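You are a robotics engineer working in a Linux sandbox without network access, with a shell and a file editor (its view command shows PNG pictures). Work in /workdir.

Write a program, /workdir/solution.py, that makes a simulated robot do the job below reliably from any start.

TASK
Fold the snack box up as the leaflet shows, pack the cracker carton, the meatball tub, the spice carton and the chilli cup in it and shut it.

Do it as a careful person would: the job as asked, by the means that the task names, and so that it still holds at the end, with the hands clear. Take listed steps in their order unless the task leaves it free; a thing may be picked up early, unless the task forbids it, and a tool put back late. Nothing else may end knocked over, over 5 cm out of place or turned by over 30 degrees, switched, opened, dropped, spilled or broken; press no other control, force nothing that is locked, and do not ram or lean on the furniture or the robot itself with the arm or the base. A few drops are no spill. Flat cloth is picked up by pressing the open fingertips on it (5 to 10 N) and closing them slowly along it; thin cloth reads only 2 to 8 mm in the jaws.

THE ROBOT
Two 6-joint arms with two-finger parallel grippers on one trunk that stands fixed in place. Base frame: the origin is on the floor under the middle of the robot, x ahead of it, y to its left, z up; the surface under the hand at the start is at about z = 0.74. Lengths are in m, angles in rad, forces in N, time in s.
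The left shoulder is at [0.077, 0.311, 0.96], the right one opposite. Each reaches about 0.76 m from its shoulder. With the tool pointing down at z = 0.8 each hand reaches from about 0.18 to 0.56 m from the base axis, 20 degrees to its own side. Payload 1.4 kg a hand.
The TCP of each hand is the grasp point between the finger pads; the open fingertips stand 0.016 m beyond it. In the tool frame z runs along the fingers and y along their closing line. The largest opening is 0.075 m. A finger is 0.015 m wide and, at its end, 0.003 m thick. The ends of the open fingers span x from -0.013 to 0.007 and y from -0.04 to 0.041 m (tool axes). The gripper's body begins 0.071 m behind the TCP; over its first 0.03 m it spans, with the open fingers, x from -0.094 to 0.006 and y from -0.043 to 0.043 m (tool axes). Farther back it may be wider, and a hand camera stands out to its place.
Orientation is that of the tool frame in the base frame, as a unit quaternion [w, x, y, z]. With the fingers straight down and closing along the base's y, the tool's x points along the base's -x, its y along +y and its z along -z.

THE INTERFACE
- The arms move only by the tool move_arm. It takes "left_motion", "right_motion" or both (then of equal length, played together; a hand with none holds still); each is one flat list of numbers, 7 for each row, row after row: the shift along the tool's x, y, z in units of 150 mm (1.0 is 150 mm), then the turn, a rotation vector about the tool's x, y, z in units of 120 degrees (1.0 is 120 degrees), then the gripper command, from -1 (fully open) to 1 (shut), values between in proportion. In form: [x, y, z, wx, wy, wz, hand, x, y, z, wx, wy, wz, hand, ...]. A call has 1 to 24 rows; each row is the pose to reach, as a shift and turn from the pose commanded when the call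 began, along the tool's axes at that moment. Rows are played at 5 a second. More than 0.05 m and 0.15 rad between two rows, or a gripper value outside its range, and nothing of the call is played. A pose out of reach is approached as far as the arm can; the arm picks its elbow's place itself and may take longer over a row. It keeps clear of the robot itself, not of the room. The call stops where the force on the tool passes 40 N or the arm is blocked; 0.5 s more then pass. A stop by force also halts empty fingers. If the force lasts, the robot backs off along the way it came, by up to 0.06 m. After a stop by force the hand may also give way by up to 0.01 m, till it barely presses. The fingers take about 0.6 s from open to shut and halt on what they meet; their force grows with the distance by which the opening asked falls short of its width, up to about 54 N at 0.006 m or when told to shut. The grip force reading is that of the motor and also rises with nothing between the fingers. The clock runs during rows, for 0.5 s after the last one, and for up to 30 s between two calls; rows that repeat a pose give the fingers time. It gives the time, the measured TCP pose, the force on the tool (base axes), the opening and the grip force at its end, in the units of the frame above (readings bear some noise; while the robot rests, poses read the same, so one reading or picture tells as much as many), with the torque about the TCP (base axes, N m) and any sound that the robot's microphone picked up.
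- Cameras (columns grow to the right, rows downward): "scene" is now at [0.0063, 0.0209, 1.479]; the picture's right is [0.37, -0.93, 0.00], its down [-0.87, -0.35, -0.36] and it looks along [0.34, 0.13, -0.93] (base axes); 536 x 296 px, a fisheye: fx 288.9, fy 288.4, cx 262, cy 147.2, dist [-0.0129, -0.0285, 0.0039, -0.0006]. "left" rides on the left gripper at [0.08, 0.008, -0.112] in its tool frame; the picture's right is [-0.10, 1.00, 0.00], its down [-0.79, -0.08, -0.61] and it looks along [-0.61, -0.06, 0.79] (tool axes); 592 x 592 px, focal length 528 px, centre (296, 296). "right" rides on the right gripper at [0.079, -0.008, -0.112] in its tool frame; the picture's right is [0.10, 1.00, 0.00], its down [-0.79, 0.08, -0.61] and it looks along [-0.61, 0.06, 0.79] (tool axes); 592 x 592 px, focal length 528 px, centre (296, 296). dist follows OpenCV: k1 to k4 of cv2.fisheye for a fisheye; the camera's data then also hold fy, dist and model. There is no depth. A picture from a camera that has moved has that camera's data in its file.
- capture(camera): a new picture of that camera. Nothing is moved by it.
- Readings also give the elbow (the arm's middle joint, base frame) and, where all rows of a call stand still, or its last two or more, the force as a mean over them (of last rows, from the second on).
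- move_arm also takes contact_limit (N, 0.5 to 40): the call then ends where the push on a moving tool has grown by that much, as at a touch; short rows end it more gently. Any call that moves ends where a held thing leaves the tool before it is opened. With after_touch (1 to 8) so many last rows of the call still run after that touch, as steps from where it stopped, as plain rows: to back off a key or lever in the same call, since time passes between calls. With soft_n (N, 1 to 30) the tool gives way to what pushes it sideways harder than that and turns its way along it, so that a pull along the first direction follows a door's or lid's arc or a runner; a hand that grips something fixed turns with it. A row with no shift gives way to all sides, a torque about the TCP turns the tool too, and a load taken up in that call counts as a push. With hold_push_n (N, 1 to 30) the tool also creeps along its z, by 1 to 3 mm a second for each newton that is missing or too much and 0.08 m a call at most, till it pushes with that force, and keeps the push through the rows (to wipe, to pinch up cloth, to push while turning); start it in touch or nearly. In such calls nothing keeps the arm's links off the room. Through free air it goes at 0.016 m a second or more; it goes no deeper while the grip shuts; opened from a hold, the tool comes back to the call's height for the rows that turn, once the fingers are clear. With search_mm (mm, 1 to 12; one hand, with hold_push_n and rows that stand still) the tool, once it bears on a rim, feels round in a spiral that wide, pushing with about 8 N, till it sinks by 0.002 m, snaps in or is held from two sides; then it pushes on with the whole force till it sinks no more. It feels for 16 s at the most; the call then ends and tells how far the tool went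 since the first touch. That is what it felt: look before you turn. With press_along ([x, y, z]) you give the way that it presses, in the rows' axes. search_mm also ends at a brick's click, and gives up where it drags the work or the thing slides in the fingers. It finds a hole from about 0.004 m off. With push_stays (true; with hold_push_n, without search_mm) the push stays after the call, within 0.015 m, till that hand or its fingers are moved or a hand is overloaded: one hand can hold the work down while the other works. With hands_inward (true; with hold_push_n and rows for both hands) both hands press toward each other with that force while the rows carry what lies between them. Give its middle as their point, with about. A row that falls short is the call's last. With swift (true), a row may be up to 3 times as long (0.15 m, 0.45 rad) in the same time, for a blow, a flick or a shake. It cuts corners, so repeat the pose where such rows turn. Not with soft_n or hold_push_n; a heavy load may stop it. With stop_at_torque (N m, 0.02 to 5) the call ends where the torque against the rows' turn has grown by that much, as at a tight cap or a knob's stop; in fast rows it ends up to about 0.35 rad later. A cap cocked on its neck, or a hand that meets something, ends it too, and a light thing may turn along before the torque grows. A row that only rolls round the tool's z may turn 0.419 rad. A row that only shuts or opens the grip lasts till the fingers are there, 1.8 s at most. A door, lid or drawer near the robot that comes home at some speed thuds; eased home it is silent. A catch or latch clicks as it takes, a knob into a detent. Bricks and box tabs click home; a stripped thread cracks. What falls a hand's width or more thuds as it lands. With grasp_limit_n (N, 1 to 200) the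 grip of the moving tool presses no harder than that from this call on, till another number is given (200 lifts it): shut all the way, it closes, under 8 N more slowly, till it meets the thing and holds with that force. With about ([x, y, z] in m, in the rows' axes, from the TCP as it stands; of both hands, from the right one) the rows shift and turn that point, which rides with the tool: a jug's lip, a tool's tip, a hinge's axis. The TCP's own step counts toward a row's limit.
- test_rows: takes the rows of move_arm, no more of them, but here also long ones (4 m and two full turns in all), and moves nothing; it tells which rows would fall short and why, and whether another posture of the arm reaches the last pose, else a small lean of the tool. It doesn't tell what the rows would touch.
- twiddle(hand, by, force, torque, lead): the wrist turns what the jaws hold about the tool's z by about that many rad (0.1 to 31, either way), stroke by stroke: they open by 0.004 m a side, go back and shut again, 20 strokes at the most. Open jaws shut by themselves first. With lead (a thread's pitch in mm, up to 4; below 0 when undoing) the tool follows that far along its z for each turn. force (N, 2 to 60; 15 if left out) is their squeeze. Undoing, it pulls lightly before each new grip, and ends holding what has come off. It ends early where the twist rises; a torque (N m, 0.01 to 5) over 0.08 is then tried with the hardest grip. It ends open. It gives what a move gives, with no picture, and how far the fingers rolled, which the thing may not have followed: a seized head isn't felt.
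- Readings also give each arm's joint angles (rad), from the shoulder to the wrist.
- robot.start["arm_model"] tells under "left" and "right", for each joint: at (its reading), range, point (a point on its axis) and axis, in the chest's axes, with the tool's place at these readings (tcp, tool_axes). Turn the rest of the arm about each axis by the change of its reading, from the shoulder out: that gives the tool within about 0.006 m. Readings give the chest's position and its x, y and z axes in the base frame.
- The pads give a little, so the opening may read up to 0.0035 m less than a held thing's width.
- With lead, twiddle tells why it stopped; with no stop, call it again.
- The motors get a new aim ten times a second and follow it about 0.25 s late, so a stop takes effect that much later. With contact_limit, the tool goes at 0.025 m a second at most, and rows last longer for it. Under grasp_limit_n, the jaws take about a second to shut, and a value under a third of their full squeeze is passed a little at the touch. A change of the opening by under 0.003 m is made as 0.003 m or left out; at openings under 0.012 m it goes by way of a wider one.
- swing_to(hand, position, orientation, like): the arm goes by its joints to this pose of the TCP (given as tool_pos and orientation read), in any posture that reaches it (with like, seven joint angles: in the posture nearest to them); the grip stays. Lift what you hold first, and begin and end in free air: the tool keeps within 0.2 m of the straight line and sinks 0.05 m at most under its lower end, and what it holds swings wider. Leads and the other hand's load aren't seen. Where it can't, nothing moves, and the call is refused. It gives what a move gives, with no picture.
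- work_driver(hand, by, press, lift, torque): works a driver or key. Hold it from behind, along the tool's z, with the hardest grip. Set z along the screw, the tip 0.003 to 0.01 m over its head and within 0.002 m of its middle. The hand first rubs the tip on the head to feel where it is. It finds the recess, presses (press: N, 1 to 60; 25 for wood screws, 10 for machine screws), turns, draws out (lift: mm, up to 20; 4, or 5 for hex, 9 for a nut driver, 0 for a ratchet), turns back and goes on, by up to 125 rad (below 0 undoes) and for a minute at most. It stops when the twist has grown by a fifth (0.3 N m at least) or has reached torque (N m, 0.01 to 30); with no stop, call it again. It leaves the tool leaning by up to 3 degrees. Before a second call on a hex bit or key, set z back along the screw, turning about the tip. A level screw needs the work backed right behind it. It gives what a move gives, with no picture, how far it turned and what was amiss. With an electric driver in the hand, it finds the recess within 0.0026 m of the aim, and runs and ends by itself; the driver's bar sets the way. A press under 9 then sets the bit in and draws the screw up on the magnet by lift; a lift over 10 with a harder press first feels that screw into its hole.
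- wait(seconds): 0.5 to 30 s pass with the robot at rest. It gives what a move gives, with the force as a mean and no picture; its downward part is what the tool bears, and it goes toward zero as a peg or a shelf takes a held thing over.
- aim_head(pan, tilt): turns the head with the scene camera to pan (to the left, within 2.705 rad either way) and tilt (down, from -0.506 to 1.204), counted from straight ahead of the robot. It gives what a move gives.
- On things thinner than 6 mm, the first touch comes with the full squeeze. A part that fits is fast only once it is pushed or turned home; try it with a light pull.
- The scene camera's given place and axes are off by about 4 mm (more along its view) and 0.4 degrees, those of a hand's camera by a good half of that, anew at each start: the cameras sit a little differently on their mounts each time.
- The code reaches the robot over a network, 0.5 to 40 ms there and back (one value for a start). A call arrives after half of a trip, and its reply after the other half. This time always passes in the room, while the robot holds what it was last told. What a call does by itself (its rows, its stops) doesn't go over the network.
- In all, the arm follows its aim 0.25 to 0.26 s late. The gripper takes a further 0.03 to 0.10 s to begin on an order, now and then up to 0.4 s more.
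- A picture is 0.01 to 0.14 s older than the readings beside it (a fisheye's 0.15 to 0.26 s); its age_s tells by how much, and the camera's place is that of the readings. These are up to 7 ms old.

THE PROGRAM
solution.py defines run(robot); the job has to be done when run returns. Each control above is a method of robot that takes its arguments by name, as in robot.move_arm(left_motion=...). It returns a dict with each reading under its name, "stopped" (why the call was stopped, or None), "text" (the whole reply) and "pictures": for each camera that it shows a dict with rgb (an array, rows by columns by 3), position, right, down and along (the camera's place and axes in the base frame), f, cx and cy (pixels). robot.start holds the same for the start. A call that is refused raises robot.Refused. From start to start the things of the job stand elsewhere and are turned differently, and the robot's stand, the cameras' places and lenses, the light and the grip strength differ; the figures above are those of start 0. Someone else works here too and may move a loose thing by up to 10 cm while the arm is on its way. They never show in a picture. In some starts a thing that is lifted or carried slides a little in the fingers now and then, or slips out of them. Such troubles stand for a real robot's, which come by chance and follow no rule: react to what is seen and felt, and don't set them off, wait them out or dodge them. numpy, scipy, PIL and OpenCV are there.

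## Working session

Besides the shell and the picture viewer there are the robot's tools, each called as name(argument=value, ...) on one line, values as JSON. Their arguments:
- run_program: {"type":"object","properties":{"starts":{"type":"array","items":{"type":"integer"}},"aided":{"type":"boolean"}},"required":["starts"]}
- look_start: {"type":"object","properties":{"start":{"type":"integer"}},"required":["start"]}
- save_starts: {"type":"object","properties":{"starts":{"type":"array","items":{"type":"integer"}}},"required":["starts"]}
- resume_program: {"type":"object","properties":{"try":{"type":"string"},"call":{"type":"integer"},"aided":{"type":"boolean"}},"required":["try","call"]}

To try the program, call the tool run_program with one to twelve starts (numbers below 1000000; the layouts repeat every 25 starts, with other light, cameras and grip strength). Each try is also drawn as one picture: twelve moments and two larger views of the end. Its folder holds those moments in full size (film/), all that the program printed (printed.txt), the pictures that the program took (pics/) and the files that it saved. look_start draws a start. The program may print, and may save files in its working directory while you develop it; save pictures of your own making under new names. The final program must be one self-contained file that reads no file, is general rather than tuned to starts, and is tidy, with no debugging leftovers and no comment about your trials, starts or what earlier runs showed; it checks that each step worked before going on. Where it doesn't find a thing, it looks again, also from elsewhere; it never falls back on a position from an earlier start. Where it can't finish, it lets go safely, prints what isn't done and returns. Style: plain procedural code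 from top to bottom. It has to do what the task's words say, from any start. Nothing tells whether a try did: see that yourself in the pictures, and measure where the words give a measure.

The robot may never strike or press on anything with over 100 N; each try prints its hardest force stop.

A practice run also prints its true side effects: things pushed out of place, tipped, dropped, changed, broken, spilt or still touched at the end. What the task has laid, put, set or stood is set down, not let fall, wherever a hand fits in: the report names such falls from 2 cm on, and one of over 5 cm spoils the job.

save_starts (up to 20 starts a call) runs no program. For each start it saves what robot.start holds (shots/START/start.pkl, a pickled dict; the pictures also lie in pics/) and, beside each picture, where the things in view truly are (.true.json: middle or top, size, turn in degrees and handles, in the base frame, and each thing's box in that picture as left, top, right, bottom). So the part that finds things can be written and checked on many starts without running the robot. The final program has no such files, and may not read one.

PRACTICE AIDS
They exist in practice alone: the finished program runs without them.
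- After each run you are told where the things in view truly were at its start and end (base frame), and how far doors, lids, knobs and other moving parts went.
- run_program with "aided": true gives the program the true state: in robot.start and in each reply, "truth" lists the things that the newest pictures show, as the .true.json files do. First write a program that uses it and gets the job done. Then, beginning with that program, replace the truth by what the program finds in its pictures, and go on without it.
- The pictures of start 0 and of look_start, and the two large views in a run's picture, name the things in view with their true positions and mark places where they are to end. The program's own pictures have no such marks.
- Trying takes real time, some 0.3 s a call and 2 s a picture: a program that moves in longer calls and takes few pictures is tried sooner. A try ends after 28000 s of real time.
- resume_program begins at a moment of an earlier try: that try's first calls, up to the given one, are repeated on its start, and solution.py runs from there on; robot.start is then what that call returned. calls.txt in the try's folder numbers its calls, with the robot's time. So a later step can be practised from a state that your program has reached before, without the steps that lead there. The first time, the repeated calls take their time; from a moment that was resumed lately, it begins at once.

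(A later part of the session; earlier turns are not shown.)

```bash
cd /workdir && cat src/a_arm.py
```

```text
"""Fold the snack box as its leaflet shows, pack the four goods in it and shut it.

Lengths are in mm, angles in degrees (joint angles in rad), forces in N.
The box frame has its origin under the middle of the box's base, y toward the front wall and z up.
"""
import re

import cv2
import numpy as np
from scipy.ndimage import binary_fill_holes
from scipy.spatial import KDTree
from scipy.spatial.transform import Rotation

HANDS = ("left", "right")
OTHER = {"left": "right", "right": "left"}

# All that is known so far, filled in as the job goes on:
#   robot, reply, clicks        the robot, its last readings and how many clicks it has heard
#   aim, sent, sense, lag       for each arm: where it is to be, its command, which way each joint last went and its drag
#   errors, mount, lens         for each camera: how far it and its arm are off, its seat on the hand and its lens
#   box, angles, seen           the box's place (x, y, yaw), its creases' angles and the edges that the head saw of it
#   edge, board, things, goods  the table's edge, the board's outline, points to keep clear of and the goods' places
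#   calibrated, looks, stage, seated, home   how far the work has got
S = {}


class Trouble(Exception):
    """A step that could not be done."""


# ------------------------------------------------------------------ frames

X, Y, Z = np.eye(3)


def vec(*values):
    return np.array(values, float)


def unit(v):
    return v / np.maximum(np.linalg.norm(v, axis=-1, keepdims=True), 1e-9)


def spin(rotvec):
    return cv2.Rodrigues(np.array(rotvec, float))[0]


def unspin(matrix):
    return Rotation.from_matrix(matrix).as_rotvec()


def rot(axis, degrees):
    return spin(np.radians(degrees) * np.asarray(axis, float))


def heading(degrees):
    return vec(np.cos(np.radians(degrees)), np.sin(np.radians(degrees)), 0)


def bearing(v):
    return np.degrees(np.arctan2(v[1], v[0]))


def wrap(degrees, period=360):
    return (degrees + period / 2) % period - period / 2


# ------------------------------------------------------------------ arm model

SIDE = {"left": 1, "right": -1}
JOINT_LOW = vec(-2.57, -1.52, 0.35, -1.52, 0.05, -2.04)
JOINT_HIGH = vec(3.0, 2.04, 3.04, 1.52, 3.09, 2.04)
JOINT_POINTS = vec([60, 0, -40.9], [80, 0, 0], [80, 0, 264], [325, 0, 324], [399, 0, 324], [434.4, 0, 324])
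LINK_MASS = vec(0, 1.47, 0.98, 0.47, 0.40, 0.6)
LINK_MIDDLE = vec([60, 0, 0], [80, 0, 130], [200, 0, 320], [380, 0, 375], [400, 0, 324], [480, 0, 315])
STIFFNESS = vec(80, 80, 80, 10, 10, 10)  # N m per rad
USUAL_LAG = np.radians([0.2, 0.65, 0.45, 0.45, 0.45, 0.4])  # by which friction holds a joint back
MOST_SHIFT = 84  # with its command much farther off than this, the arm counts as blocked
DOWN = np.diag([-1.0, 1, -1])
FINGER_END = 16  # beyond the TCP
OPEN = 75


def shoulder(hand):
    return vec(60, 300 * SIDE[hand], 960)


def links(hand, q):
    """Joint points, joint axes, link frames, TCP and tool axes at these joint angles."""
    s = SIDE[hand]
    turn, shift = np.eye(3), vec(0, 300 * s, 960)
    points, axes, frames = [], [], []
    for point, axis, angle in zip(JOINT_POINTS, (-s * Z, Y, Y, Y, s * Z, -s * X), q - vec(0, 0, 1, 0, 1, 0) * np.pi / 2):
        points.append(turn @ point + shift)
        axes.append(turn @ axis)
        turn = turn @ spin(axis * angle)
        shift = points[-1] - turn @ point
        frames.append((turn, shift))
    return np.array(points), np.array(axes), frames, turn @ vec(565.4, 0, 280) + shift, turn @ rot(Y, 90)


def joints_at(hand, tcp, axes):
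    """Joint angles for a tool pose; the elbow comes out straight where the pose is too far away."""
    s = SIDE[hand]
    wrist = tcp - axes @ vec(44, 0, 166.4) - shoulder(hand)
    yaw = np.arctan2(wrist[1], wrist[0])
    local = spin(-yaw * Z) @ axes
    sway = np.arcsin(np.clip(local[1, 2], -1, 1))
    pitch = (np.arctan2(-local[2, 2], local[0, 2]) + np.pi / 2) % (2 * np.pi) - np.pi / 2
    out, up = np.hypot(*wrist[:2]) - 20 - 74 * np.cos(pitch), wrist[2] + 74 * np.sin(pitch)
    far, upper, fore = np.hypot(out, up), 264, np.hypot(245, 60)
    elbow = np.pi - np.arccos(np.clip((upper**2 + fore**2 - far**2) / (2 * upper * fore), -1, 1)) + np.arctan2(60, 245)
    lift = np.arctan2(out, up) - np.arccos(np.clip((upper**2 + far**2 - fore**2) / (2 * upper * far), -1, 1))
    rest = (spin(pitch * Y) @ spin(sway * Z)).T @ local
    roll = np.arctan2(rest[2, 1], rest[1, 1])
    return vec(-s * yaw, lift, elbow, pitch - lift - elbow + np.pi / 2, np.pi / 2 + s * sway, -s * roll)


def weight_torques(hand, q):
    points, axes, frames, _, _ = links(hand, q)
    middles = np.array([turn @ middle + shift for (turn, shift), middle in zip(frames, LINK_MIDDLE)])
    return vec(*[axes[j] @ np.cross(LINK_MASS[j:] @ (middles[j:] - points[j]), -0.00981 * Z) for j in range(6)])


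def true_pose(hand, q, errors=None):
    """Where the tool truly is. errors: joint offsets, joint flex, the base's shift and turn."""
    e = S["errors"][hand] if errors is None else errors
    tcp, axes = links(hand, q + e[0:6] + e[6:12] * weight_torques(hand, q))[3:]
    tilt = spin(e[15:18])
    return shoulder(hand) + tilt @ (tcp - shoulder(hand)) + e[12:15], tilt @ axes


def true_joints(hand, tcp, axes):
    """The joint readings at which the tool truly has this pose."""
    e = S["errors"][hand]
    back = spin(-e[15:18])
    q = joints_at(hand, shoulder(hand) + back @ (tcp - e[12:15] - shoulder(hand)), back @ axes) - e[0:6]
    return q - e[6:12] * weight_torques(hand, q)


# ------------------------------------------------------------------ moving
#
# An aim tells where a fingertip is to be: the middle between the fingertips (finger 0), or the
# inner edge of the one on the tool's +y or -y side (finger 1 or -1), and with what force it pushes.
# The jaws are told to shut by squeeze beyond the width that they are expected to have.


def aim(tip, axes, width=0, finger=0, force=(0, 0, 0), squeeze=0):
    return {"tip": vec(*tip), "axes": axes, "width": width, "finger": finger, "force": vec(*force), "squeeze": squeeze}


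def tip_offset(width, finger):
    return vec(0, finger * width / 2, FINGER_END)


def tcp_of(goal):
    return goal["tip"] - goal["axes"] @ tip_offset(goal["width"], goal["finger"])


def joints_for(hand, goal):
    return true_joints(hand, tcp_of(goal), goal["axes"])


def spare(hand, goal):
    """How far (rad) the arm stays from its limits at this aim."""
    q = joints_for(hand, goal)
    return min((q - JOINT_LOW).min(), (JOINT_HIGH - q).min(), (q[2] - JOINT_LOW[2]) / 2)


def read_pose(hand):
    w, *xyz = S["reply"][hand + "_orientation"]
    return 1000 * vec(*S["reply"][hand + "_tool_pos"]), Rotation.from_quat([*xyz, w]).as_matrix()


def read_joints(hand):
    return joints_at(hand, *read_pose(hand))


def read_width(hand):
    return 1000 * S["reply"][hand + "_gripper_width"]


def read_tip(hand, finger=0):
    tcp, axes = true_pose(hand, read_joints(hand))
    return tcp + axes @ tip_offset(read_width(hand), finger)


def leverage(hand, q, width, finger):
    """Joint torques per newton at the fingertip."""
    points, axes, _, tcp, tool = links(hand, q)
    return np.cross(axes, tcp + tool @ tip_offset(width, finger) - points) / 1000


def read_push(hand, finger=0):
    """The force that the fingertip exerts, from how far the soft joints trail their command."""
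    q, trust = read_joints(hand), vec(1, 0.7, 1, 8, 8, 8)
    torques = STIFFNESS * (joints_at(hand, *S["sent"][hand]) - S["sense"][hand] * S["lag"][hand] - q)
    return np.linalg.lstsq(leverage(hand, q, read_width(hand), finger) * trust[:, None], torques * trust, rcond=None)[0]


def call(name, **arguments):
    """Use one of the robot's controls and keep its readings."""
    try:
        reply = getattr(S["robot"], name)(**arguments)
    except S["robot"].Refused as refusal:
        raise Trouble(name + " was refused: " + str(refusal)) from refusal
    if "left_tool_pos" in reply:
        S["reply"] = reply
        S["clicks"] += "".join(re.findall(r"heard:.*", reply["text"])).count("click")
    return reply


def adopt(hand, width):
    """Make the pose at which the arm stands its command."""
    S["sent"][hand], S["sense"][hand] = read_pose(hand), np.zeros(6)
    tcp, axes = true_pose(hand, read_joints(hand))
    S["aim"][hand] = aim(tcp + FINGER_END * axes[:, 2], axes, width)
    try:
        call("swing_to", hand=hand, position=S["reply"][hand + "_tool_pos"], orientation=S["reply"][hand + "_orientation"])
    except Trouble:
        pass


def steps(start, goals, step, turn):
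    """The aims from start through the goals, at most step and turn apart."""
    way = []
    for goal in goals:
        first = tcp_of(start) + start["axes"] @ tip_offset(start["width"], goal["finger"])
        about = unspin(start["axes"].T @ goal["axes"])
        far = max(np.linalg.norm(goal["tip"] - first), np.linalg.norm(tcp_of(goal) - tcp_of(start)))
        pushed = np.linalg.norm(goal["force"] - start["force"])
        count = int(np.ceil(max(far / step, np.degrees(np.linalg.norm(about)) / turn, pushed / 5, 0.01) - 1e-3))
        for t in np.arange(1, count + 1) / count:
            way.append(aim(first + t * (goal["tip"] - first), start["axes"] @ spin(t * about),
                           start["width"] + t * (goal["width"] - start["width"]), goal["finger"],
                           start["force"] + t * (goal["force"] - start["force"]), goal["squeeze"]))
        start = goal
    return way


def nearest_joints(hand, goal):
    """Joint angles for an aim; where the wrist is at its end, the fingertip keeps its place and the tool its lean less."""
    q = joints_for(hand, goal)
    while ((q < JOINT_LOW) | (q > JOINT_HIGH))[3:].any():
        q[3:] += np.clip(np.clip(q, JOINT_LOW + 1e-3, JOINT_HIGH - 1e-3) - q, -0.03, 0.03)[3:]
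        tcp, axes = true_pose(hand, q)
        miss = goal["tip"] - tcp - axes @ tip_offset(goal["width"], goal["finger"])
        q[:3] += np.linalg.lstsq(1000 * leverage(hand, q, goal["width"], goal["finger"])[:3].T, miss, rcond=0.1)[0]
    return q


def commands(hand, way):
    """Tool poses to command along the way, led on by what friction and the wanted force take from the joints."""
    poses, before = [], read_joints(hand)
    most = MOST_SHIFT - np.clip(np.linalg.norm(true_pose(hand, before)[0] - tcp_of(S["aim"][hand])) - 5, 0, 30)
    for goal in way:
        q = nearest_joints(hand, goal)
        S["sense"][hand] = np.clip(S["sense"][hand] + (q - before) / vec(1, 1, 1, 2, 2, 2) / 0.0006, -1, 1)
        load = leverage(hand, q, goal["width"], goal["finger"]) @ goal["force"] / STIFFNESS
        load /= max(1, np.linalg.norm(links(hand, q + load)[3] - links(hand, q)[3]) / most)
        while abs(load).max() > 0.005 and trunk_room(hand, q + load, goal["width"]) < 12:
            load *= 0.9
        poses.append(links(hand, np.clip(q + S["sense"][hand] * S["lag"][hand] + load, JOINT_LOW, JOINT_HIGH))[3:])
        before = q
    return poses


def play(ways, persist=3, **options):
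    """Take one or both hands along ways of equal length; up to persist times they go on after a slip in the jaws."""
    poses = {hand: [S["sent"][hand]] + commands(hand, way) for hand, way in ways.items()}
    rows, places = [], []
    for i in range(len(next(iter(ways.values())))):
        legs = {hand: (p[i + 1][0] - p[i][0], unspin(p[i][1].T @ p[i + 1][1])) for hand, p in poses.items()}
        count = 1 + int(max(max(np.linalg.norm(shift) / 48, np.linalg.norm(about) / 0.145) for shift, about in legs.values()))
        for t in np.arange(1, count + 1) / count:
            places.append(i)
            rows.append({hand: (poses[hand][i][0] + t * shift, poses[hand][i][1] @ spin(t * about), ways[hand][i])
                         for hand, (shift, about) in legs.items()})
    for first in range(0, len(rows), 24):
        motions = {hand + "_motion": [] for hand in ways}
        for row in rows[first:first + 24]:
            for hand, (tcp, axes, goal) in row.items():
                origin, frame = S["sent"][hand]
                grip = np.clip(1 - 2 * (goal["width"] - goal["squeeze"]) / OPEN, -1, 1)
                shift, turn = (tcp - origin) @ frame / 150, np.degrees(unspin(frame.T @ axes)) / 120
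                motions[hand + "_motion"] += vec(*shift, *turn, grip).tolist()
        reply = call("move_arm", **motions, **options)
        stopped = reply["stopped"] or ("out of reach" if "out of reach" in reply["text"] else None)
        if stopped:
            where = re.search(r"stopped in row (\d+)", reply["text"])
            last = first + (int(where[1]) if where else len(rows[first:first + 24])) - 1
            recover({hand: goal for hand, (_, _, goal) in rows[min(last, len(rows) - 1)].items()})
            if persist and "left the tool" in reply["text"]:
                return play({hand: way[places[min(last, len(rows) - 1)]:] for hand, way in ways.items()}, persist - 1, **options)
            raise Trouble("the " + " or ".join(ways) + " arm stopped: " + stopped)
        for hand, (tcp, axes, goal) in row.items():
            S["sent"][hand], S["aim"][hand] = (tcp, axes), goal


def recover(reached):
    """A stop takes the load off both hands; the one that had no part in it bears on again."""
    bearing_on = {hand: [goal] for hand, goal in S["aim"].items() if hand not in reached and goal["force"].any()}
    for hand in HANDS:
        goal = reached.get(hand, S["aim"][hand])
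        adopt(hand, goal["width"] - goal["squeeze"])
    if bearing_on:
        play(bearing_on)


def move(hand, goals, step=25, turn=5.5, rest=0, **options):
    way = steps(S["aim"][hand], goals, step, turn)
    play({hand: way + way[-1:] * rest}, **options)


def set_jaws(hand, width):
    move(hand, [dict(S["aim"][hand], width=width, squeeze=0)], rest=2)


def backed(goal, by, **changes):
    """The aim drawn back along the fingers."""
    return dict(goal, tip=goal["tip"] - by * goal["axes"][:, 2], **changes)


def across(v, goal):
    """What is left of v beside the direction in which the aim pushes."""
    return v - unit(goal["force"]) * (v @ unit(goal["force"]))


def work(ways, firm=6, close=2):
    """Take the soft arms along their ways against what they meet, step by step.

    Each hand pushes as its aim says and, across that, with up to firm more to keep to its way.
    """
    for left in range(len(next(iter(ways.values()))), 0, -1):
        goals = {hand: way[-left] for hand, way in ways.items()}
        for _ in range(4):
            extra = {hand: across(read_push(hand, goal["finger"]), goal) for hand, goal in goals.items()}
            play({hand: [dict(goal, force=goal["force"] + unit(extra[hand]) * min(firm, np.linalg.norm(extra[hand])))]
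                  for hand, goal in goals.items()})
            miss = max(np.linalg.norm(across(read_tip(hand, goal["finger"]) - goal["tip"], goal)) for hand, goal in goals.items())
            if miss < (close if left == 1 else 6):
                break
        S["aim"].update(goals)
        if miss > 14:
            raise Trouble("something is in the " + " or ".join(ways) + " hand's way")


def braced(hand, way):
    """Ways for both hands; the other one stays where it holds the box and takes up half of this one's level push."""
    holding = S["aim"][OTHER[hand]]
    own = holding.get("own force", holding["force"])
    return {hand: way, OTHER[hand]: [{**holding, "own force": own, "force": own - goal["force"] * [0.5, 0.5, 0]} for goal in way]}


def shove(hand, goals, most, close=4):
    """Push along each aim's force, harder and harder till the fingertip gets there."""
    need = np.linalg.norm(goals[0]["force"])
    for goal in goals:
        along = unit(goal["force"])
        for _ in range(4):
            play(braced(hand, [dict(goal, force=need * along)]))
            miss = (goal["tip"] - read_tip(hand, goal["finger"])) @ along
            need = np.clip(need + 0.2 * miss, 0.01, most)
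            if miss < close:
                break
        if miss > 14:
            raise Trouble("what the " + hand + " hand pushes does not give way")


def lean(toward, by, roll=0):
    """Tool axes with the gripper's body leant toward a bearing; at roll 0 the +y finger is on that side."""
    return rot(Z, toward) @ rot(Y, by) @ rot(Z, roll - 90) @ DOWN


def begin(robot):
    """Note how the cameras sit on the hands and take the arms over as they stand."""
    S.update(robot=robot, reply=robot.start, clicks=0, sent={}, aim={}, mount={}, lens={}, things={}, goods={})
    S.update(calibrated=False, looks=0, stage=None, seated=False, home=False)
    S["errors"] = {"left": USUAL_ERRORS.copy(), "right": USUAL_ERRORS.copy(), "scene": np.zeros(24)}
    for hand in HANDS:
        (place, axes), (tcp, tool) = picture_pose(robot.start["pictures"][hand]), read_pose(hand)
        S["mount"][hand] = (place - tcp) @ tool, tool.T @ axes
        S["lens"][hand] = {key: robot.start["pictures"][hand][key] for key in ("f", "cx", "cy")}
    S["lag"] = {hand: USUAL_LAG.copy() for hand in HANDS}
    S["sense"] = {hand: np.zeros(6) for hand in HANDS}
    for hand in HANDS:
        adopt(hand, OPEN)
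```

```bash
cd /workdir && cat src/c_route.py && cat src/d_see.py | sed -n 1,110p && cat src/g_hold.py | sed -n 1,200p | grep -n "def "
```

```text
# ------------------------------------------------------------------ routes through free air

FINGER_BALLS = vec([0, 11, 6], [0, -5, 7], [-13, -5, 7], [-3, -28, 9], [-30, -28, 9],
                   [-5, -55, 12], [-30, -55, 12], [-58, -55, 12])  # tool x, z and radius
HAND_BALLS = vec(*[[x, y, -88, 22] for x in (-12, -44, -76) for y in (-48, 0, 48)],
                 [-44, 0, -125, 38], [-44, 0, -165, 42], [40, 0, -115, 14], [82, 0, -115, 24])
BALL_GROUPS = [np.arange(*span) for span in ((0, 8), (8, 16), (16, 27), (27, 29), (29, 32), (31, 37), (35, 38))]
ROOM = 18  # that a route keeps from everything


def arm_balls(hand, q, width, true=False):
    """Middles and radii of balls that fill the fingers, the hand, its camera and the arm."""
    points, _, frames, tcp, axes = links(hand, q)
    if true:
        tcp, axes = true_pose(hand, q)
    x, z, radius = FINGER_BALLS.T
    local = np.vstack([np.c_[x, s * (width / 2 + radius - 4), z, radius] for s in (1, -1)] + [HAND_BALLS])
    forearm = np.linspace(points[3], points[2] + 60 * frames[2][0][:, 2], 5)
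    arm = [points[4] + 58 * frames[3][0][:, 2], points[4], *forearm, points[2], points[1]]
    return np.vstack([tcp + local[:, :3] @ axes.T, arm]), np.r_[local[:, 3], [45] * len(arm)]


def card_points(changes=None):
    """Points all over the box, as it stands or with some angles changed, in the base frame."""
    grid = np.mgrid[-140:141:10, -325:187:10].reshape(2, -1).T
    points = []
    for name, (turn, shift) in panel_frames({**S["angles"], **(changes or {})}).items():
        outline = np.float32(PANELS[name][3])
        rim = np.linspace(outline, np.roll(outline, 1, 0), 16).reshape(-1, 2)
        flat = np.vstack([rim, grid[((grid > outline.min(0)) & (grid < outline.max(0) - 4)).all(1)]])
        points.append(np.c_[flat, np.ones(len(flat))] @ turn.T + shift)
    return from_box(np.vstack(points))


def off_trunk(middles):
    """How far points are from the trunk's plate and the arms' posts."""
    x, y, z = middles.T
    plate = np.linalg.norm(np.maximum(0, [x - 161, abs(y) - 467, 798 - z, z - 859]), axis=0)
    return np.minimum(plate, np.hypot(np.maximum(0, np.hypot(x - 67, abs(y) - 300) - 53), np.maximum(0, z - 978)))


def trunk_room(hand, q, width):
    middles, radii = arm_balls(hand, q, width)
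    return (off_trunk(middles) - radii)[:-1].min()


def room_around(hand, width, things=None):
    """A function that tells how far the arm, at some joint angles, stays from everything known."""
    other = OTHER[hand]
    others, sizes = arm_balls(other, joints_for(other, S["aim"][other]), read_width(other))
    things = KDTree(np.vstack([*(things or S["things"].values()), card_points()]))

    def room(q):
        middles, radii = arm_balls(hand, q, width)
        upper_arm, middles, radii = np.linspace(*middles[-2:], 8), middles[:-1], radii[:-1]
        arms = (np.linalg.norm(middles[:, None] - others, axis=2) - sizes).min(1) - 10
        own = np.linalg.norm(middles[:29, None] - upper_arm, axis=2).min(1) - 45 - radii[:29]
        nearest = np.min([things.query(middles)[0], middles[:, 2] - TABLE, off_trunk(middles), arms], axis=0)
        return min(own.min(), (nearest - radii).min())

    return room


def joint_steps(first, last, size):
    count = 1 + int(np.linalg.norm((last - first) * vec(1.4, 1.4, 1.2, 1, 1, 1)) / size)
    return np.linspace(first, last, count + 1)[1:]


def route(hand, first, last, width):
    """Joint angles by way of which the arm gets from first to last without touching anything, or None."""
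    room = room_around(hand, width)
    ends = [(q, room(q) - 2) for q in (first, last)]

    def free(a, b):
        return all(room(q) > min([ROOM] + [near + 25 * np.linalg.norm(q - end) for end, near in ends])
                   for q in joint_steps(a, b, 0.04)[::-1])

    def raised(q, by):
        tcp, axes = links(hand, q)[3:]
        return np.clip(joints_at(hand, tcp + by * unit(Z - axes[:, 2]), axes), JOINT_LOW + 0.1, JOINT_HIGH - 0.1)

    if free(first, last):
        return [last]
    chance, trees = np.random.default_rng(0), ([[first]], [[last]])
    for attempt in range(600):
        tree, facing_tree = trees[attempt % 2], trees[1 - attempt % 2]
        chain = tree[0] if attempt < 6 else tree[chance.integers(len(tree))]
        q = raised(chain[-1], 50 * (1 + attempt // 2) if attempt < 6 else 30) + (attempt >= 6) * chance.normal(0, 0.22, 6)
        if (q > JOINT_LOW + 0.08).all() and (q < JOINT_HIGH - 0.08).all() and q[2] > 0.5 and free(chain[-1], q):
            tree.append(chain + [q])
            nearest = min(facing_tree, key=lambda c: np.linalg.norm(c[-1] - q))
            if free(q, nearest[-1]):
                return (chain + [q] + nearest[::-1])[::1 - 2 * (attempt % 2)][1:]
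    return None


def swing(hand, goal, rest=0):
    """Go round everything to an aim in free air; the grip stays."""
    now, q = S["aim"][hand], joints_for(hand, S["aim"][hand])
    stations = route(hand, q, joints_for(hand, goal), read_width(hand))
    if stations is None:
        raise Trouble("no free way for the " + hand + " hand")
    way = []
    for first, last in zip([q] + stations, stations):
        for q in joint_steps(first, last, 0.14):
            tcp, axes = true_pose(hand, q)
            way.append(aim(tcp + FINGER_END * axes[:, 2], axes, now["width"], squeeze=now["squeeze"]))
        way.append(way[-1])
    play({hand: way[:-1] + way[-1:] * rest})


# ------------------------------------------------------------------ cameras


def picture_pose(picture):
    axes = Rotation.from_matrix(np.c_[picture["right"], picture["down"], picture["along"]]).as_matrix()
    return 1000 * vec(*picture["position"]), axes


def view_of(camera, picture):
    """A picture with its colours balanced, and with where the arms were when it was taken."""
    rgb = cv2.GaussianBlur(picture["rgb"].astype(np.float32), (0, 0), 0.6 if camera == "scene" else 0.8)
    coarse = cv2.blur(rgb, (7, 7))[::7, ::7].reshape(-1, 3) + 1
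    cast = np.log(coarse[coarse[:, 1] > 40] / coarse[coarse[:, 1] > 40, 1:2])
    warmth = cast[:, 0] - cast[:, 2]
    rgb /= np.exp(np.median(cast[warmth < np.percentile(warmth, 5) + 0.15], axis=0)).astype(np.float32)
    place, axes = picture_pose(picture)
    slope = np.hypot(*np.gradient(np.log(rgb[..., 0] + 15)))
    busy = cv2.GaussianBlur(slope, (0, 0), 0.8 if camera == "scene" else 2) - cv2.GaussianBlur(slope, (0, 0), 8)
    view = {"camera": camera, "lens": picture, "rgb": rgb, "warm": rgb[..., 0] - rgb[..., 2], "busy": busy,
            "pose": (place, axes), "nudge": np.zeros(6)}
    if camera in HANDS:
        offset, turn = S["mount"][camera]
        view["q"] = joints_at(camera, place - axes @ turn.T @ offset, axes @ turn.T)
    view["clear"] = clear_of_robot(view, rgb.shape[:2])
    return view


def snap(camera):
    return view_of(camera, call("capture", camera=camera)["pictures"][camera])


def camera_pose(view):
    """Where the view's camera truly was, as far as its errors are known."""
    if view["camera"] in HANDS:
        tcp, tool = true_pose(view["camera"], view["q"])
        offset, turn = S["mount"][view["camera"]]
        place, axes = tcp + tool @ offset, tool @ turn
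    else:
        place, axes = view["pose"]
    slip = S["errors"][view["camera"]][18:24] + view["nudge"]
    return place + axes @ slip[:3], axes @ spin(slip[3:])


def project(view, points):
    """Pixel places of points of the base frame."""
    (place, axes), lens = camera_pose(view), view["lens"]
    ray = (points - place) @ axes
    flat = ray[..., :2] / np.maximum(ray[..., 2:], 1)
    if "dist" in lens:
        angle = np.arctan(np.linalg.norm(flat, axis=-1, keepdims=True))
        flat = unit(flat) * angle * np.polyval([*lens["dist"][::-1], 1], angle**2)
    return flat * [lens["f"], lens.get("fy", lens["f"])] + [lens["cx"] - 0.5, lens["cy"] - 0.5]


def sample(image, pixels):
    pixels = np.float32(pixels)
    return cv2.remap(image, pixels[..., 0], pixels[..., 1], cv2.INTER_LINEAR)


def clear_of_robot(view, size):
    """The picture's pixels that show neither an arm nor the trunk's plate."""
    (place, axes), f = camera_pose(view), view["lens"]["f"]
    clear = np.ones(size, np.uint8)
    parts = [(strip, np.ones(len(strip))) for strip in PLATE]
    for hand in HANDS:
        own = hand == view["camera"]
        middles, radii = arm_balls(hand, view["q"] if own else read_joints(hand), OPEN if own else read_width(hand), true=True)
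        clear[int(0.78 * size[0]):] *= not own
        parts += [(middles[group], radii[group]) for group in BALL_GROUPS]
    for middles, radii in parts:
        seen = (middles - place) @ axes[:, 2] > radii + 10
        rims = middles[seen, None] + radii[seen, None, None] * (CIRCLE @ axes.T)
        if seen.any():
            cv2.fillConvexPoly(clear, cv2.convexHull(np.int32(project(view, rims).reshape(-1, 2).clip(-5000, 5000))), 0)
    return cv2.erode(clear, np.ones((int(f / 50),) * 2), borderValue=0)


def top_view(view, image, height=0):
    """The image as it lies on a level plane at this height over the table; rows go with x and columns with y."""
    return sample(image, project(view, TOP_GRID + (TABLE + height) * Z))


CIRCLE = vec(*[heading(degrees) for degrees in range(0, 360, 30)])
PLATE = [vec(*[[x, y + side, 859] for x in range(-40, 161, 20) for side in (-58, 58)]) for y in range(-406, 407, 116)]
TOP_STEP = 3
TOP_GRID = np.moveaxis(np.mgrid[0:960:TOP_STEP, -840:660:TOP_STEP, 0:1], 0, -1)[:, :, 0].astype(float)


# ------------------------------------------------------------------ seeing the box

SLOTS = [[(s * 32, 72), (s * 68.6, 72), (s * 68.6, 76.5), (s * 32, 76.5)][::s] for s in (1, -1)]
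MAP_ORIGIN = vec(-150, -335)
LEEWAY = (0.6, 0.0015)


def blank_map():
    """The flat blank in half millimetres: each panel's number, or -1."""
    chart = np.full((1060, 600), -1, np.int8)
    for number, outline in [*enumerate(panel[3] for panel in PANELS.values()), *[(-1, slot) for slot in SLOTS]]:
        cv2.fillPoly(chart, [np.int32(32 * (vec(*outline) - MAP_ORIGIN))], number, shift=4)
    return chart


def panel_at(points):
    column, row = np.moveaxis(np.int32(np.clip(2 * (points[..., :2] - MAP_ORIGIN) + 0.5, 0, [599, 1059])), -1, 0)
    return BLANK[row, column]


8:def box_in_place():
18:def arrive(hand, goal):
27:def press(hand, spot, axes, down, inward=0.0):
38:def ease(hand, goal):
43:def reaching(spot, toward, by, roll=0):
49:def hold_front():
54:def hold_wall_top():
59:def hold_under_lid():
64:def hold_wall():
73:def let_go(hand):
85:def with_box(place):
94:def hooked(ear, tip, tilt, width, which, down=0.0, squeeze=0):
100:def beside_ear(ear, out, z, down=0):
104:def catch_ear(ear, hold=None):
131:def slide(ear, place):
140:def side_grip(end, y=0, leaning=0, height=25):
145:def take(grip, force, room=45, opening=30, hold=None):
158:def carry(grip, place):
165:def handles():
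178:def shift_box(place):
182:    def comfort(goal):
```

```bash
cd /workdir && cat src/g_hold.py | sed -n 1,85p; cat tools/goodeval.py tools/goodeval2.py tools/goodviews.py; cat tools/dry2.py; ls runs | tail -30
```

```text
# ------------------------------------------------------------------ holding and shifting the box

OUTER, INNER = 1, -1


def box_in_place():
    """Whether the head still sees the box's edges, both those along and those across, where it saw them last."""
    view, (nudge, shown) = snap("scene"), S["seen"]
    view["nudge"] = nudge
    match_card(view, 6)
    along_x = abs(np.einsum("nij,nj->ni", placed_panels()[0][RIM_PANEL], np.cross(RIM_OUT, Z)) @ heading(S["box"][2])) > 0.7
    counts = (support([view], shown & way, False) for way in (along_x, ~along_x))
    return all(found > 0.55 * expected - 4 for found, expected in counts)


def arrive(hand, goal):
    """Come through free air to an aim by the box, and see that the box is still where it was."""
    if abs(read_width(hand) - goal["width"]) > 4:
        set_jaws(hand, goal["width"])
    swing(hand, goal, rest=2)
    if not box_in_place():
        raise Trouble("the box is not where it was")


def press(hand, spot, axes, down, inward=0.0):
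    """Come down on a spot of the box lightly with the fingertips, then bear on it, down and away from the front."""
    goal, force = at(spot, axes), rot(Z, S["box"][2]) @ vec(0, -inward, -down)
    arrive(hand, moved(goal, 45 * Z))
    move(hand, [moved(goal, 15 * Z)])
    move(hand, [moved(goal, -3 * Z), moved(goal, -3 * Z, force=force)], step=5)
    move(hand, [dict(goal, tip=read_tip(hand), force=force)])
    if np.linalg.norm(read_tip(hand) - goal["tip"]) > 20:
        raise Trouble("the " + hand + " hand slipped off the box")


def ease(hand, goal):
    """Zero where an aim leaves the arm enough room to its limits and the trunk, else less."""
    return min(0, spare(hand, goal) - 0.15, (trunk_room(hand, joints_for(hand, goal), goal["width"]) - 20) / 200)


def reaching(spot, toward, by, roll=0):
    """The left tool's axes for a spot of the box, leant by so much, or otherwise where its reach or the trunk needs it."""
    leans = [lean(toward, angle, roll) for angle in (*range(by, 50, 3), *range(by, -21, -3))]
    return max(leans, key=lambda axes: ease("left", at(spot, axes)))


def hold_front():
    """The left hand holds the box down by its flat front wall."""
    press("left", (0, 95, 2), reaching((0, 95, 2), 115, 32), 14)


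def hold_wall_top():
    """The left hand holds the box down by the top of its rolled front wall."""
    press("left", (0, 75.5, 53), tilted(-12, 35), 12, 2.5)


def hold_under_lid():
    """The same with the hand laid back, out of the lid's way."""
    press("left", (10, 74, 53), tilted(-12, 50), 16, 2.5)


def hold_wall():
    """The left hand grips the rolled front wall and bears down on it."""
    goal = at((5, 78, 28), tilted(-28, 0), 35)
    arrive("left", moved(goal, 60 * Z))
    move("left", [goal, dict(goal, width=15)])
    move("left", [dict(goal, width=9, squeeze=9)], rest=3, grasp_limit_n=25)
    move("left", [dict(goal, width=9, squeeze=9, force=-8 * Z)])


def let_go(hand):
    """Take the load off a hand where it stands, open what it grips and draw it back."""
    goal, width = S["aim"][hand], read_width(hand)
    here = aim(read_tip(hand), goal["axes"], width)
    if goal["force"].any():
        move(hand, [dict(here, width=goal["width"], squeeze=goal["squeeze"])], step=15)
    if goal["squeeze"] or (width > 1 and S["reply"][hand + "_grasp_force"] > 3):
        here = dict(here, width=min(OPEN, width + 20))
        move(hand, [here], rest=2)
    move(hand, [moved(backed(here, 3), 3 * Z), moved(backed(here, 25), 25 * Z)], step=15)


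def with_box(place):
import sys,os; os.environ['DRY']='1'; os.environ['OMP_NUM_THREADS']='1'; sys.path[:0]=['/workdir/exp2']
import dev,json
from dev import *
cv2.setNumThreads(1)
V=pickle.load(open('/workdir/tmp/goodviews.pkl','rb'))
def load(v):
    run,n,f,s,r,T,tr=v; S.update(copy.deepcopy(s)); S['reply']=r
    p=json.load(open(f[:-3]+'json')); p['rgb']=cv2.imread(f)[...,::-1].copy()
    return view_of('left',p)
def parts(view,name,place,floor):
    top = vec(*place[:2], TABLE + floor + GOODS[name][2])
    blur = max(1.15, 0.9 * np.linalg.norm(top - camera_pose(view)[0]) / view["lens"]["f"]); step=0.8
    colours, compared, alone = likeness(name, place[2], step, blur); count=len(alone)//2
    pixels = project(view, top + step * np.moveaxis(np.mgrid[-count:count + 1, -count:count + 1, :1], 0, -1)[:, :, 0])
    image=sample(view['rgb'],pixels)
    return image,colours,[np.average(image[...,i],weights=alone) for i in range(3)],[np.average(colours[...,i],weights=alone) for i in range(3)]
if __name__=='__main__':
    ims=[]
    for v in V:
        if v[0]=='127_start1015' and 841<=v[1]<=856:
            view=load(v)
            for name in GOODS:
                t=v[5][name]; p=vec(1000*t['centre'][0],1000*t['centre'][1],t['yaw'])
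                q,s=match_good(view,name,p,12,CARD,p[2]+np.arange(-3,4,1.5)); im,co,a,b=parts(view,name,q,CARD)
                print(v[1],name[:3],'%.2f'%s,q-p,np.round(a),np.round(b),'tint %.2f'%np.ptp(np.log(np.array(a)/b)))
import sys; sys.path[:0]=['/workdir/tools']
from goodeval import *
import multiprocessing as mp
_lk=dev.likeness; VEIL=[0]
def lk(name,yaw,step,blur):
    c,m,a=_lk(name,yaw,step,blur)
    if VEIL[0]:
        k=len(a); 
        inside=cv2.dilate(a,np.ones((3,3)))
        c=c+VEIL[0]*cv2.GaussianBlur(inside,(0,0),blur/step)[...,None]
    return c,m,a
dev.likeness=lk
def job(v):
    view=load(v); out=[]
    for name,t in v[5].items():
        p=vec(1000*t['centre'][0],1000*t['centre'][1],t['yaw']); top=vec(*p[:2],1000*t['foot_top_z'][1])
        pix=project(view,top+CIRCLE*GOODS[name][0]/2); cam=camera_pose(view)[0]; d=np.linalg.norm(top-cam)
        vis=(sample(view['clear'],pix[None])>0).mean()
        if t['tilt']>5: continue
        fl=floor_at(p); row=[v[0],v[1],name[:3],vis,d,(cam[2]-top[2])/d]
        if vis==1 and d<330:
            for VEIL[0] in (0,45,90):
                q,s=dev.match_good(view,name,p,8,fl,p[2]+np.arange(-3,4,3)); row+=[s,np.linalg.norm((q-p+S.get('gauge',0)*0)[:2])]
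            out.append(('t',row))
        elif vis==0 and v[1]%3==0:
            place,axes=camera_pose(view); ray=axes@vec(0,-0.2,1); c=place+ray*(770-place[2])/ray[2]
            if np.linalg.norm(c[:2]-p[:2])>170:
                for VEIL[0] in (0,45,90):
                    q,s=dev.match_good(view,name,c,70,floor_at(c),range(0,360,20)); row+=[s,0]
                out.append(('f',row))
    return out
if __name__=='__main__':
    R=sum(mp.Pool(2).map(job,V,8),[]); pickle.dump(R,open('/workdir/tmp/ge.pkl','wb'))
    for kind in 'tf':
        for nm in('cra','mea','spi','chi'):
            A=np.array([r[3:] for k,r in R if k==kind and r[2]==nm and (kind=='f' or r[5]>0.75)])
            pc=(0,1,3,10,50) if kind=='t' else (50,90,99,100)
            print(kind,nm,len(A),*[np.round(100*np.percentile(x,pc)) for x in (A[:,3],A[:,5],A[:,7],A[:,3::2].max(1))])
"collect the hand's views of the goods with the truth -> tmp/goodviews.pkl"
import sys,os; os.environ['DRY']='1'; sys.path[:0]=['/workdir/exp2']
import dev,json
from dev import *
out=[]
for d in sorted(sum([glob.glob('/workdir/runs/%s_*'%r) for r in sys.argv[1:]],[])):
    if not os.path.exists(d+'/marks.pkl'): continue
    L=pickle.load(open(d+'/log.pkl','rb')); M=pickle.load(open(d+'/marks.pkl','rb'))
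    caps=[e for e in L if e['name']=='capture']
    fs=sorted(glob.glob(d+'/pics/*.png'),key=lambda f:int(os.path.basename(f).split('_')[0]))
    if len(fs)<len(caps): print('skip',d); continue
    fs=fs[len(fs)-len(caps):]
    if any(e['args']['camera'] not in f for e,f in zip(caps,fs)): print('mismatch',d); continue
    for e,f in zip(caps,fs):
        if e['args']['camera']=='left' and ('locate' in e['where'] or 'transfer' in e['where']):
            s=M[max(k for k in M if k<=e['n'])][0]; r=[x for x in L if x['n']<e['n'] and 'left_tool_pos' in x][-1]
            r={k:v for k,v in r.items() if k.startswith(('left_','right_'))}
            out.append((d.split('/')[-1],e['n'],f,{k:s[k] for k in('errors','mount','box','board','angles','lens','gauge') if k in s},r,{n:e['truth'][n] for n in GOODS if n in e['truth']},'transfer' in e['where']))
print(len(out)); pickle.dump(out,open('/workdir/tmp/goodviews.pkl','wb'))
"""kinematic dry run of the src program over the saved layouts, with the guard model"""
import sys,os,json; os.environ['DRY']='1'
sys.path[:0]=['/workdir/tools','/workdir/exp2']
import dev,guard as G,kin
from dev import *
g=vars(dev); os.makedirs('/workdir/tmp/dry',exist_ok=True); os.chdir('/workdir/tmp/dry')
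W={}
def warn(kind,val):
    k=(where().split('>',1)[-1] if where().startswith('bring') else where(),kind); W[k]=min(W.get(k,1e9),val)
def quat(R): q=Rotation.from_matrix(R).as_quat(); return [q[3],*q[:3]]
def settle(h,goal):
    tcp,ax=links(h,joints_for(h,goal))[3:]; S['reply'].update({h+'_tool_pos':tcp/1000,h+'_orientation':quat(ax),h+'_gripper_width':goal['width']/1000,h+'_grasp_force':0})
def play(ways,*a,**k):
    P={h:commands(h,w) for h,w in ways.items()}; tree=KDTree(np.vstack(list(S['things'].values()))) if S['things'] else None; free='swing' in where()
    for i in range(len(next(iter(ways.values())))):
        for h in ways: S['sent'][h],S['aim'][h]=P[h][i],ways[h][i]
        c={h:(S['sent'][h][0]/1000,S['sent'][h][1],max(0,S['aim'][h]['width']-S['aim'][h]['squeeze'])/1000) for h in HANDS}
        for h in ways:
            q=joints_at(h,*S['sent'][h]); m=min((q-JOINT_LOW).min(),(JOINT_HIGH-q).min(),(q[2]-0.3)/2)
            if m<0.03: warn(h+' limit j%d'%(1+np.argmin(np.minimum(q-JOINT_LOW,JOINT_HIGH-q)-[0,0,.27,0,0,0])),np.degrees(m)); continue
            try:
                b=G.bodygap(h,*c[h])
                if b<12: warn(h+' body',b)
            except TypeError: warn(h+' ik',0)
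            if tree and not free:
                m,r=arm_balls(h,joints_for(h,ways[h][i]),ways[h][i]['width'],true=True); d=(tree.query(m)[0]-r).min()
                if d<5: warn(h+' things',d)
        try:
            a_=G.armgap(c['left'],c['right'])
            if a_<12: warn('arms',a_)
        except TypeError: pass
    for h in ways: settle(h,ways[h][-1])
class R:
    class Refused(Exception): pass
    def __init__(s,st): s.start=st
    def __getattr__(s,a): return lambda **k:{'text':''}
def arrive(h,goal):
    set_jaws(h,goal['width']); swing(h,goal)
def look(*a): park()
g.update(pack_goods=lambda:bring_to("packing"),shut_box=lambda:None)
def survey():
    n=CUR[0]; f=f'/workdir/tmp/lay{n}.pkl'; S['angles']=dict.fromkeys(CREASES,0.); S['box']=vec(400,-200,0)
    if not os.path.exists(f):
        v=view_of('scene',S['robot'].start['pictures']['scene']); pickle.dump((search_box(v,range(-180,180,3))[0],find_table_edge(v),find_board(v),find_leaflet(v)),open(f,'wb'))
    S['box'],S['edge'],S['board'],L=pickle.load(open(f,'rb')); S['things']={'leaflet':L,'board':board_points(35)}; park()
    if n in(2,14,17,21): S['things']['leaflet']=leaflet_points(max(560,S['edge']+390),-180,0,*np.mgrid[-0.5:0.51:0.025,0:1.01:0.025].reshape(2,-1))
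CUR=[0]
def attempt(panels,step,*a):
    try: step(*a)
    except Trouble as e: warn(step.__name__+' TROUBLE '+str(e),0); raise
    park()
    if step is shift_box:
        P=card_points(); warn('slid to %s'%S['box'].round(),0) if (abs(S['box']-a[0])>(20,20,8)).any() else 0
_wb=with_box
def with_box(place):
    first=S['box']; t=KDTree(np.vstack([board_points(5)]+[S['things'].get('leaflet',board_points(5))]))
    for S['box'] in np.linspace(first,place,12)[1:]:
        d=t.query(card_points())[0].min()
        if d<15: warn('card to things',d)
    S['box']=first; return _wb(place)
g.update(play=play,arrive=arrive,look=look,survey=survey,learn_hands=lambda c:None,attempt=attempt,with_box=with_box,read_push=lambda *a:np.zeros(3))
if len(sys.argv)>2: exec(open(sys.argv[2]).read())
A={}
for n in eval(sys.argv[1]):
    CUR[0]=n; W.clear(); S.clear(); st=pickle.load(open(f'/workdir/shots/{n}/start.pkl','rb')); st['text']=''
    D.update(n=0,log=[],truth={},marks={},fold=0,first=0,cheat=False,tries={},most=9,stop=os.environ.get('STOP'))
    try: run(R(st))
    except Trouble as e:
        if 'dev stop' not in str(e): print(n,'FAIL',e,state())
    for k,v in W.items(): A.setdefault(k,[]).append(f'{n}:{v:.0f}')
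for k,v in A.items(): print(k[0][-70:],'|',k[1],'|',' '.join(v))
124_start51
124_start52
124_start55
124_start56
124_start57
124_start62
125_start10
125_start1010
125_start35
125_start53
125_start60
125_start61
126_start10
126_start1010
126_start1035
126_start35
126_start60
126_start61
127_start1000
127_start1003
127_start1009
127_start1011
127_start1015
127_start1018
127_start1020
127_start1023
127_start51
127_start52
127_start53
127_start60
```

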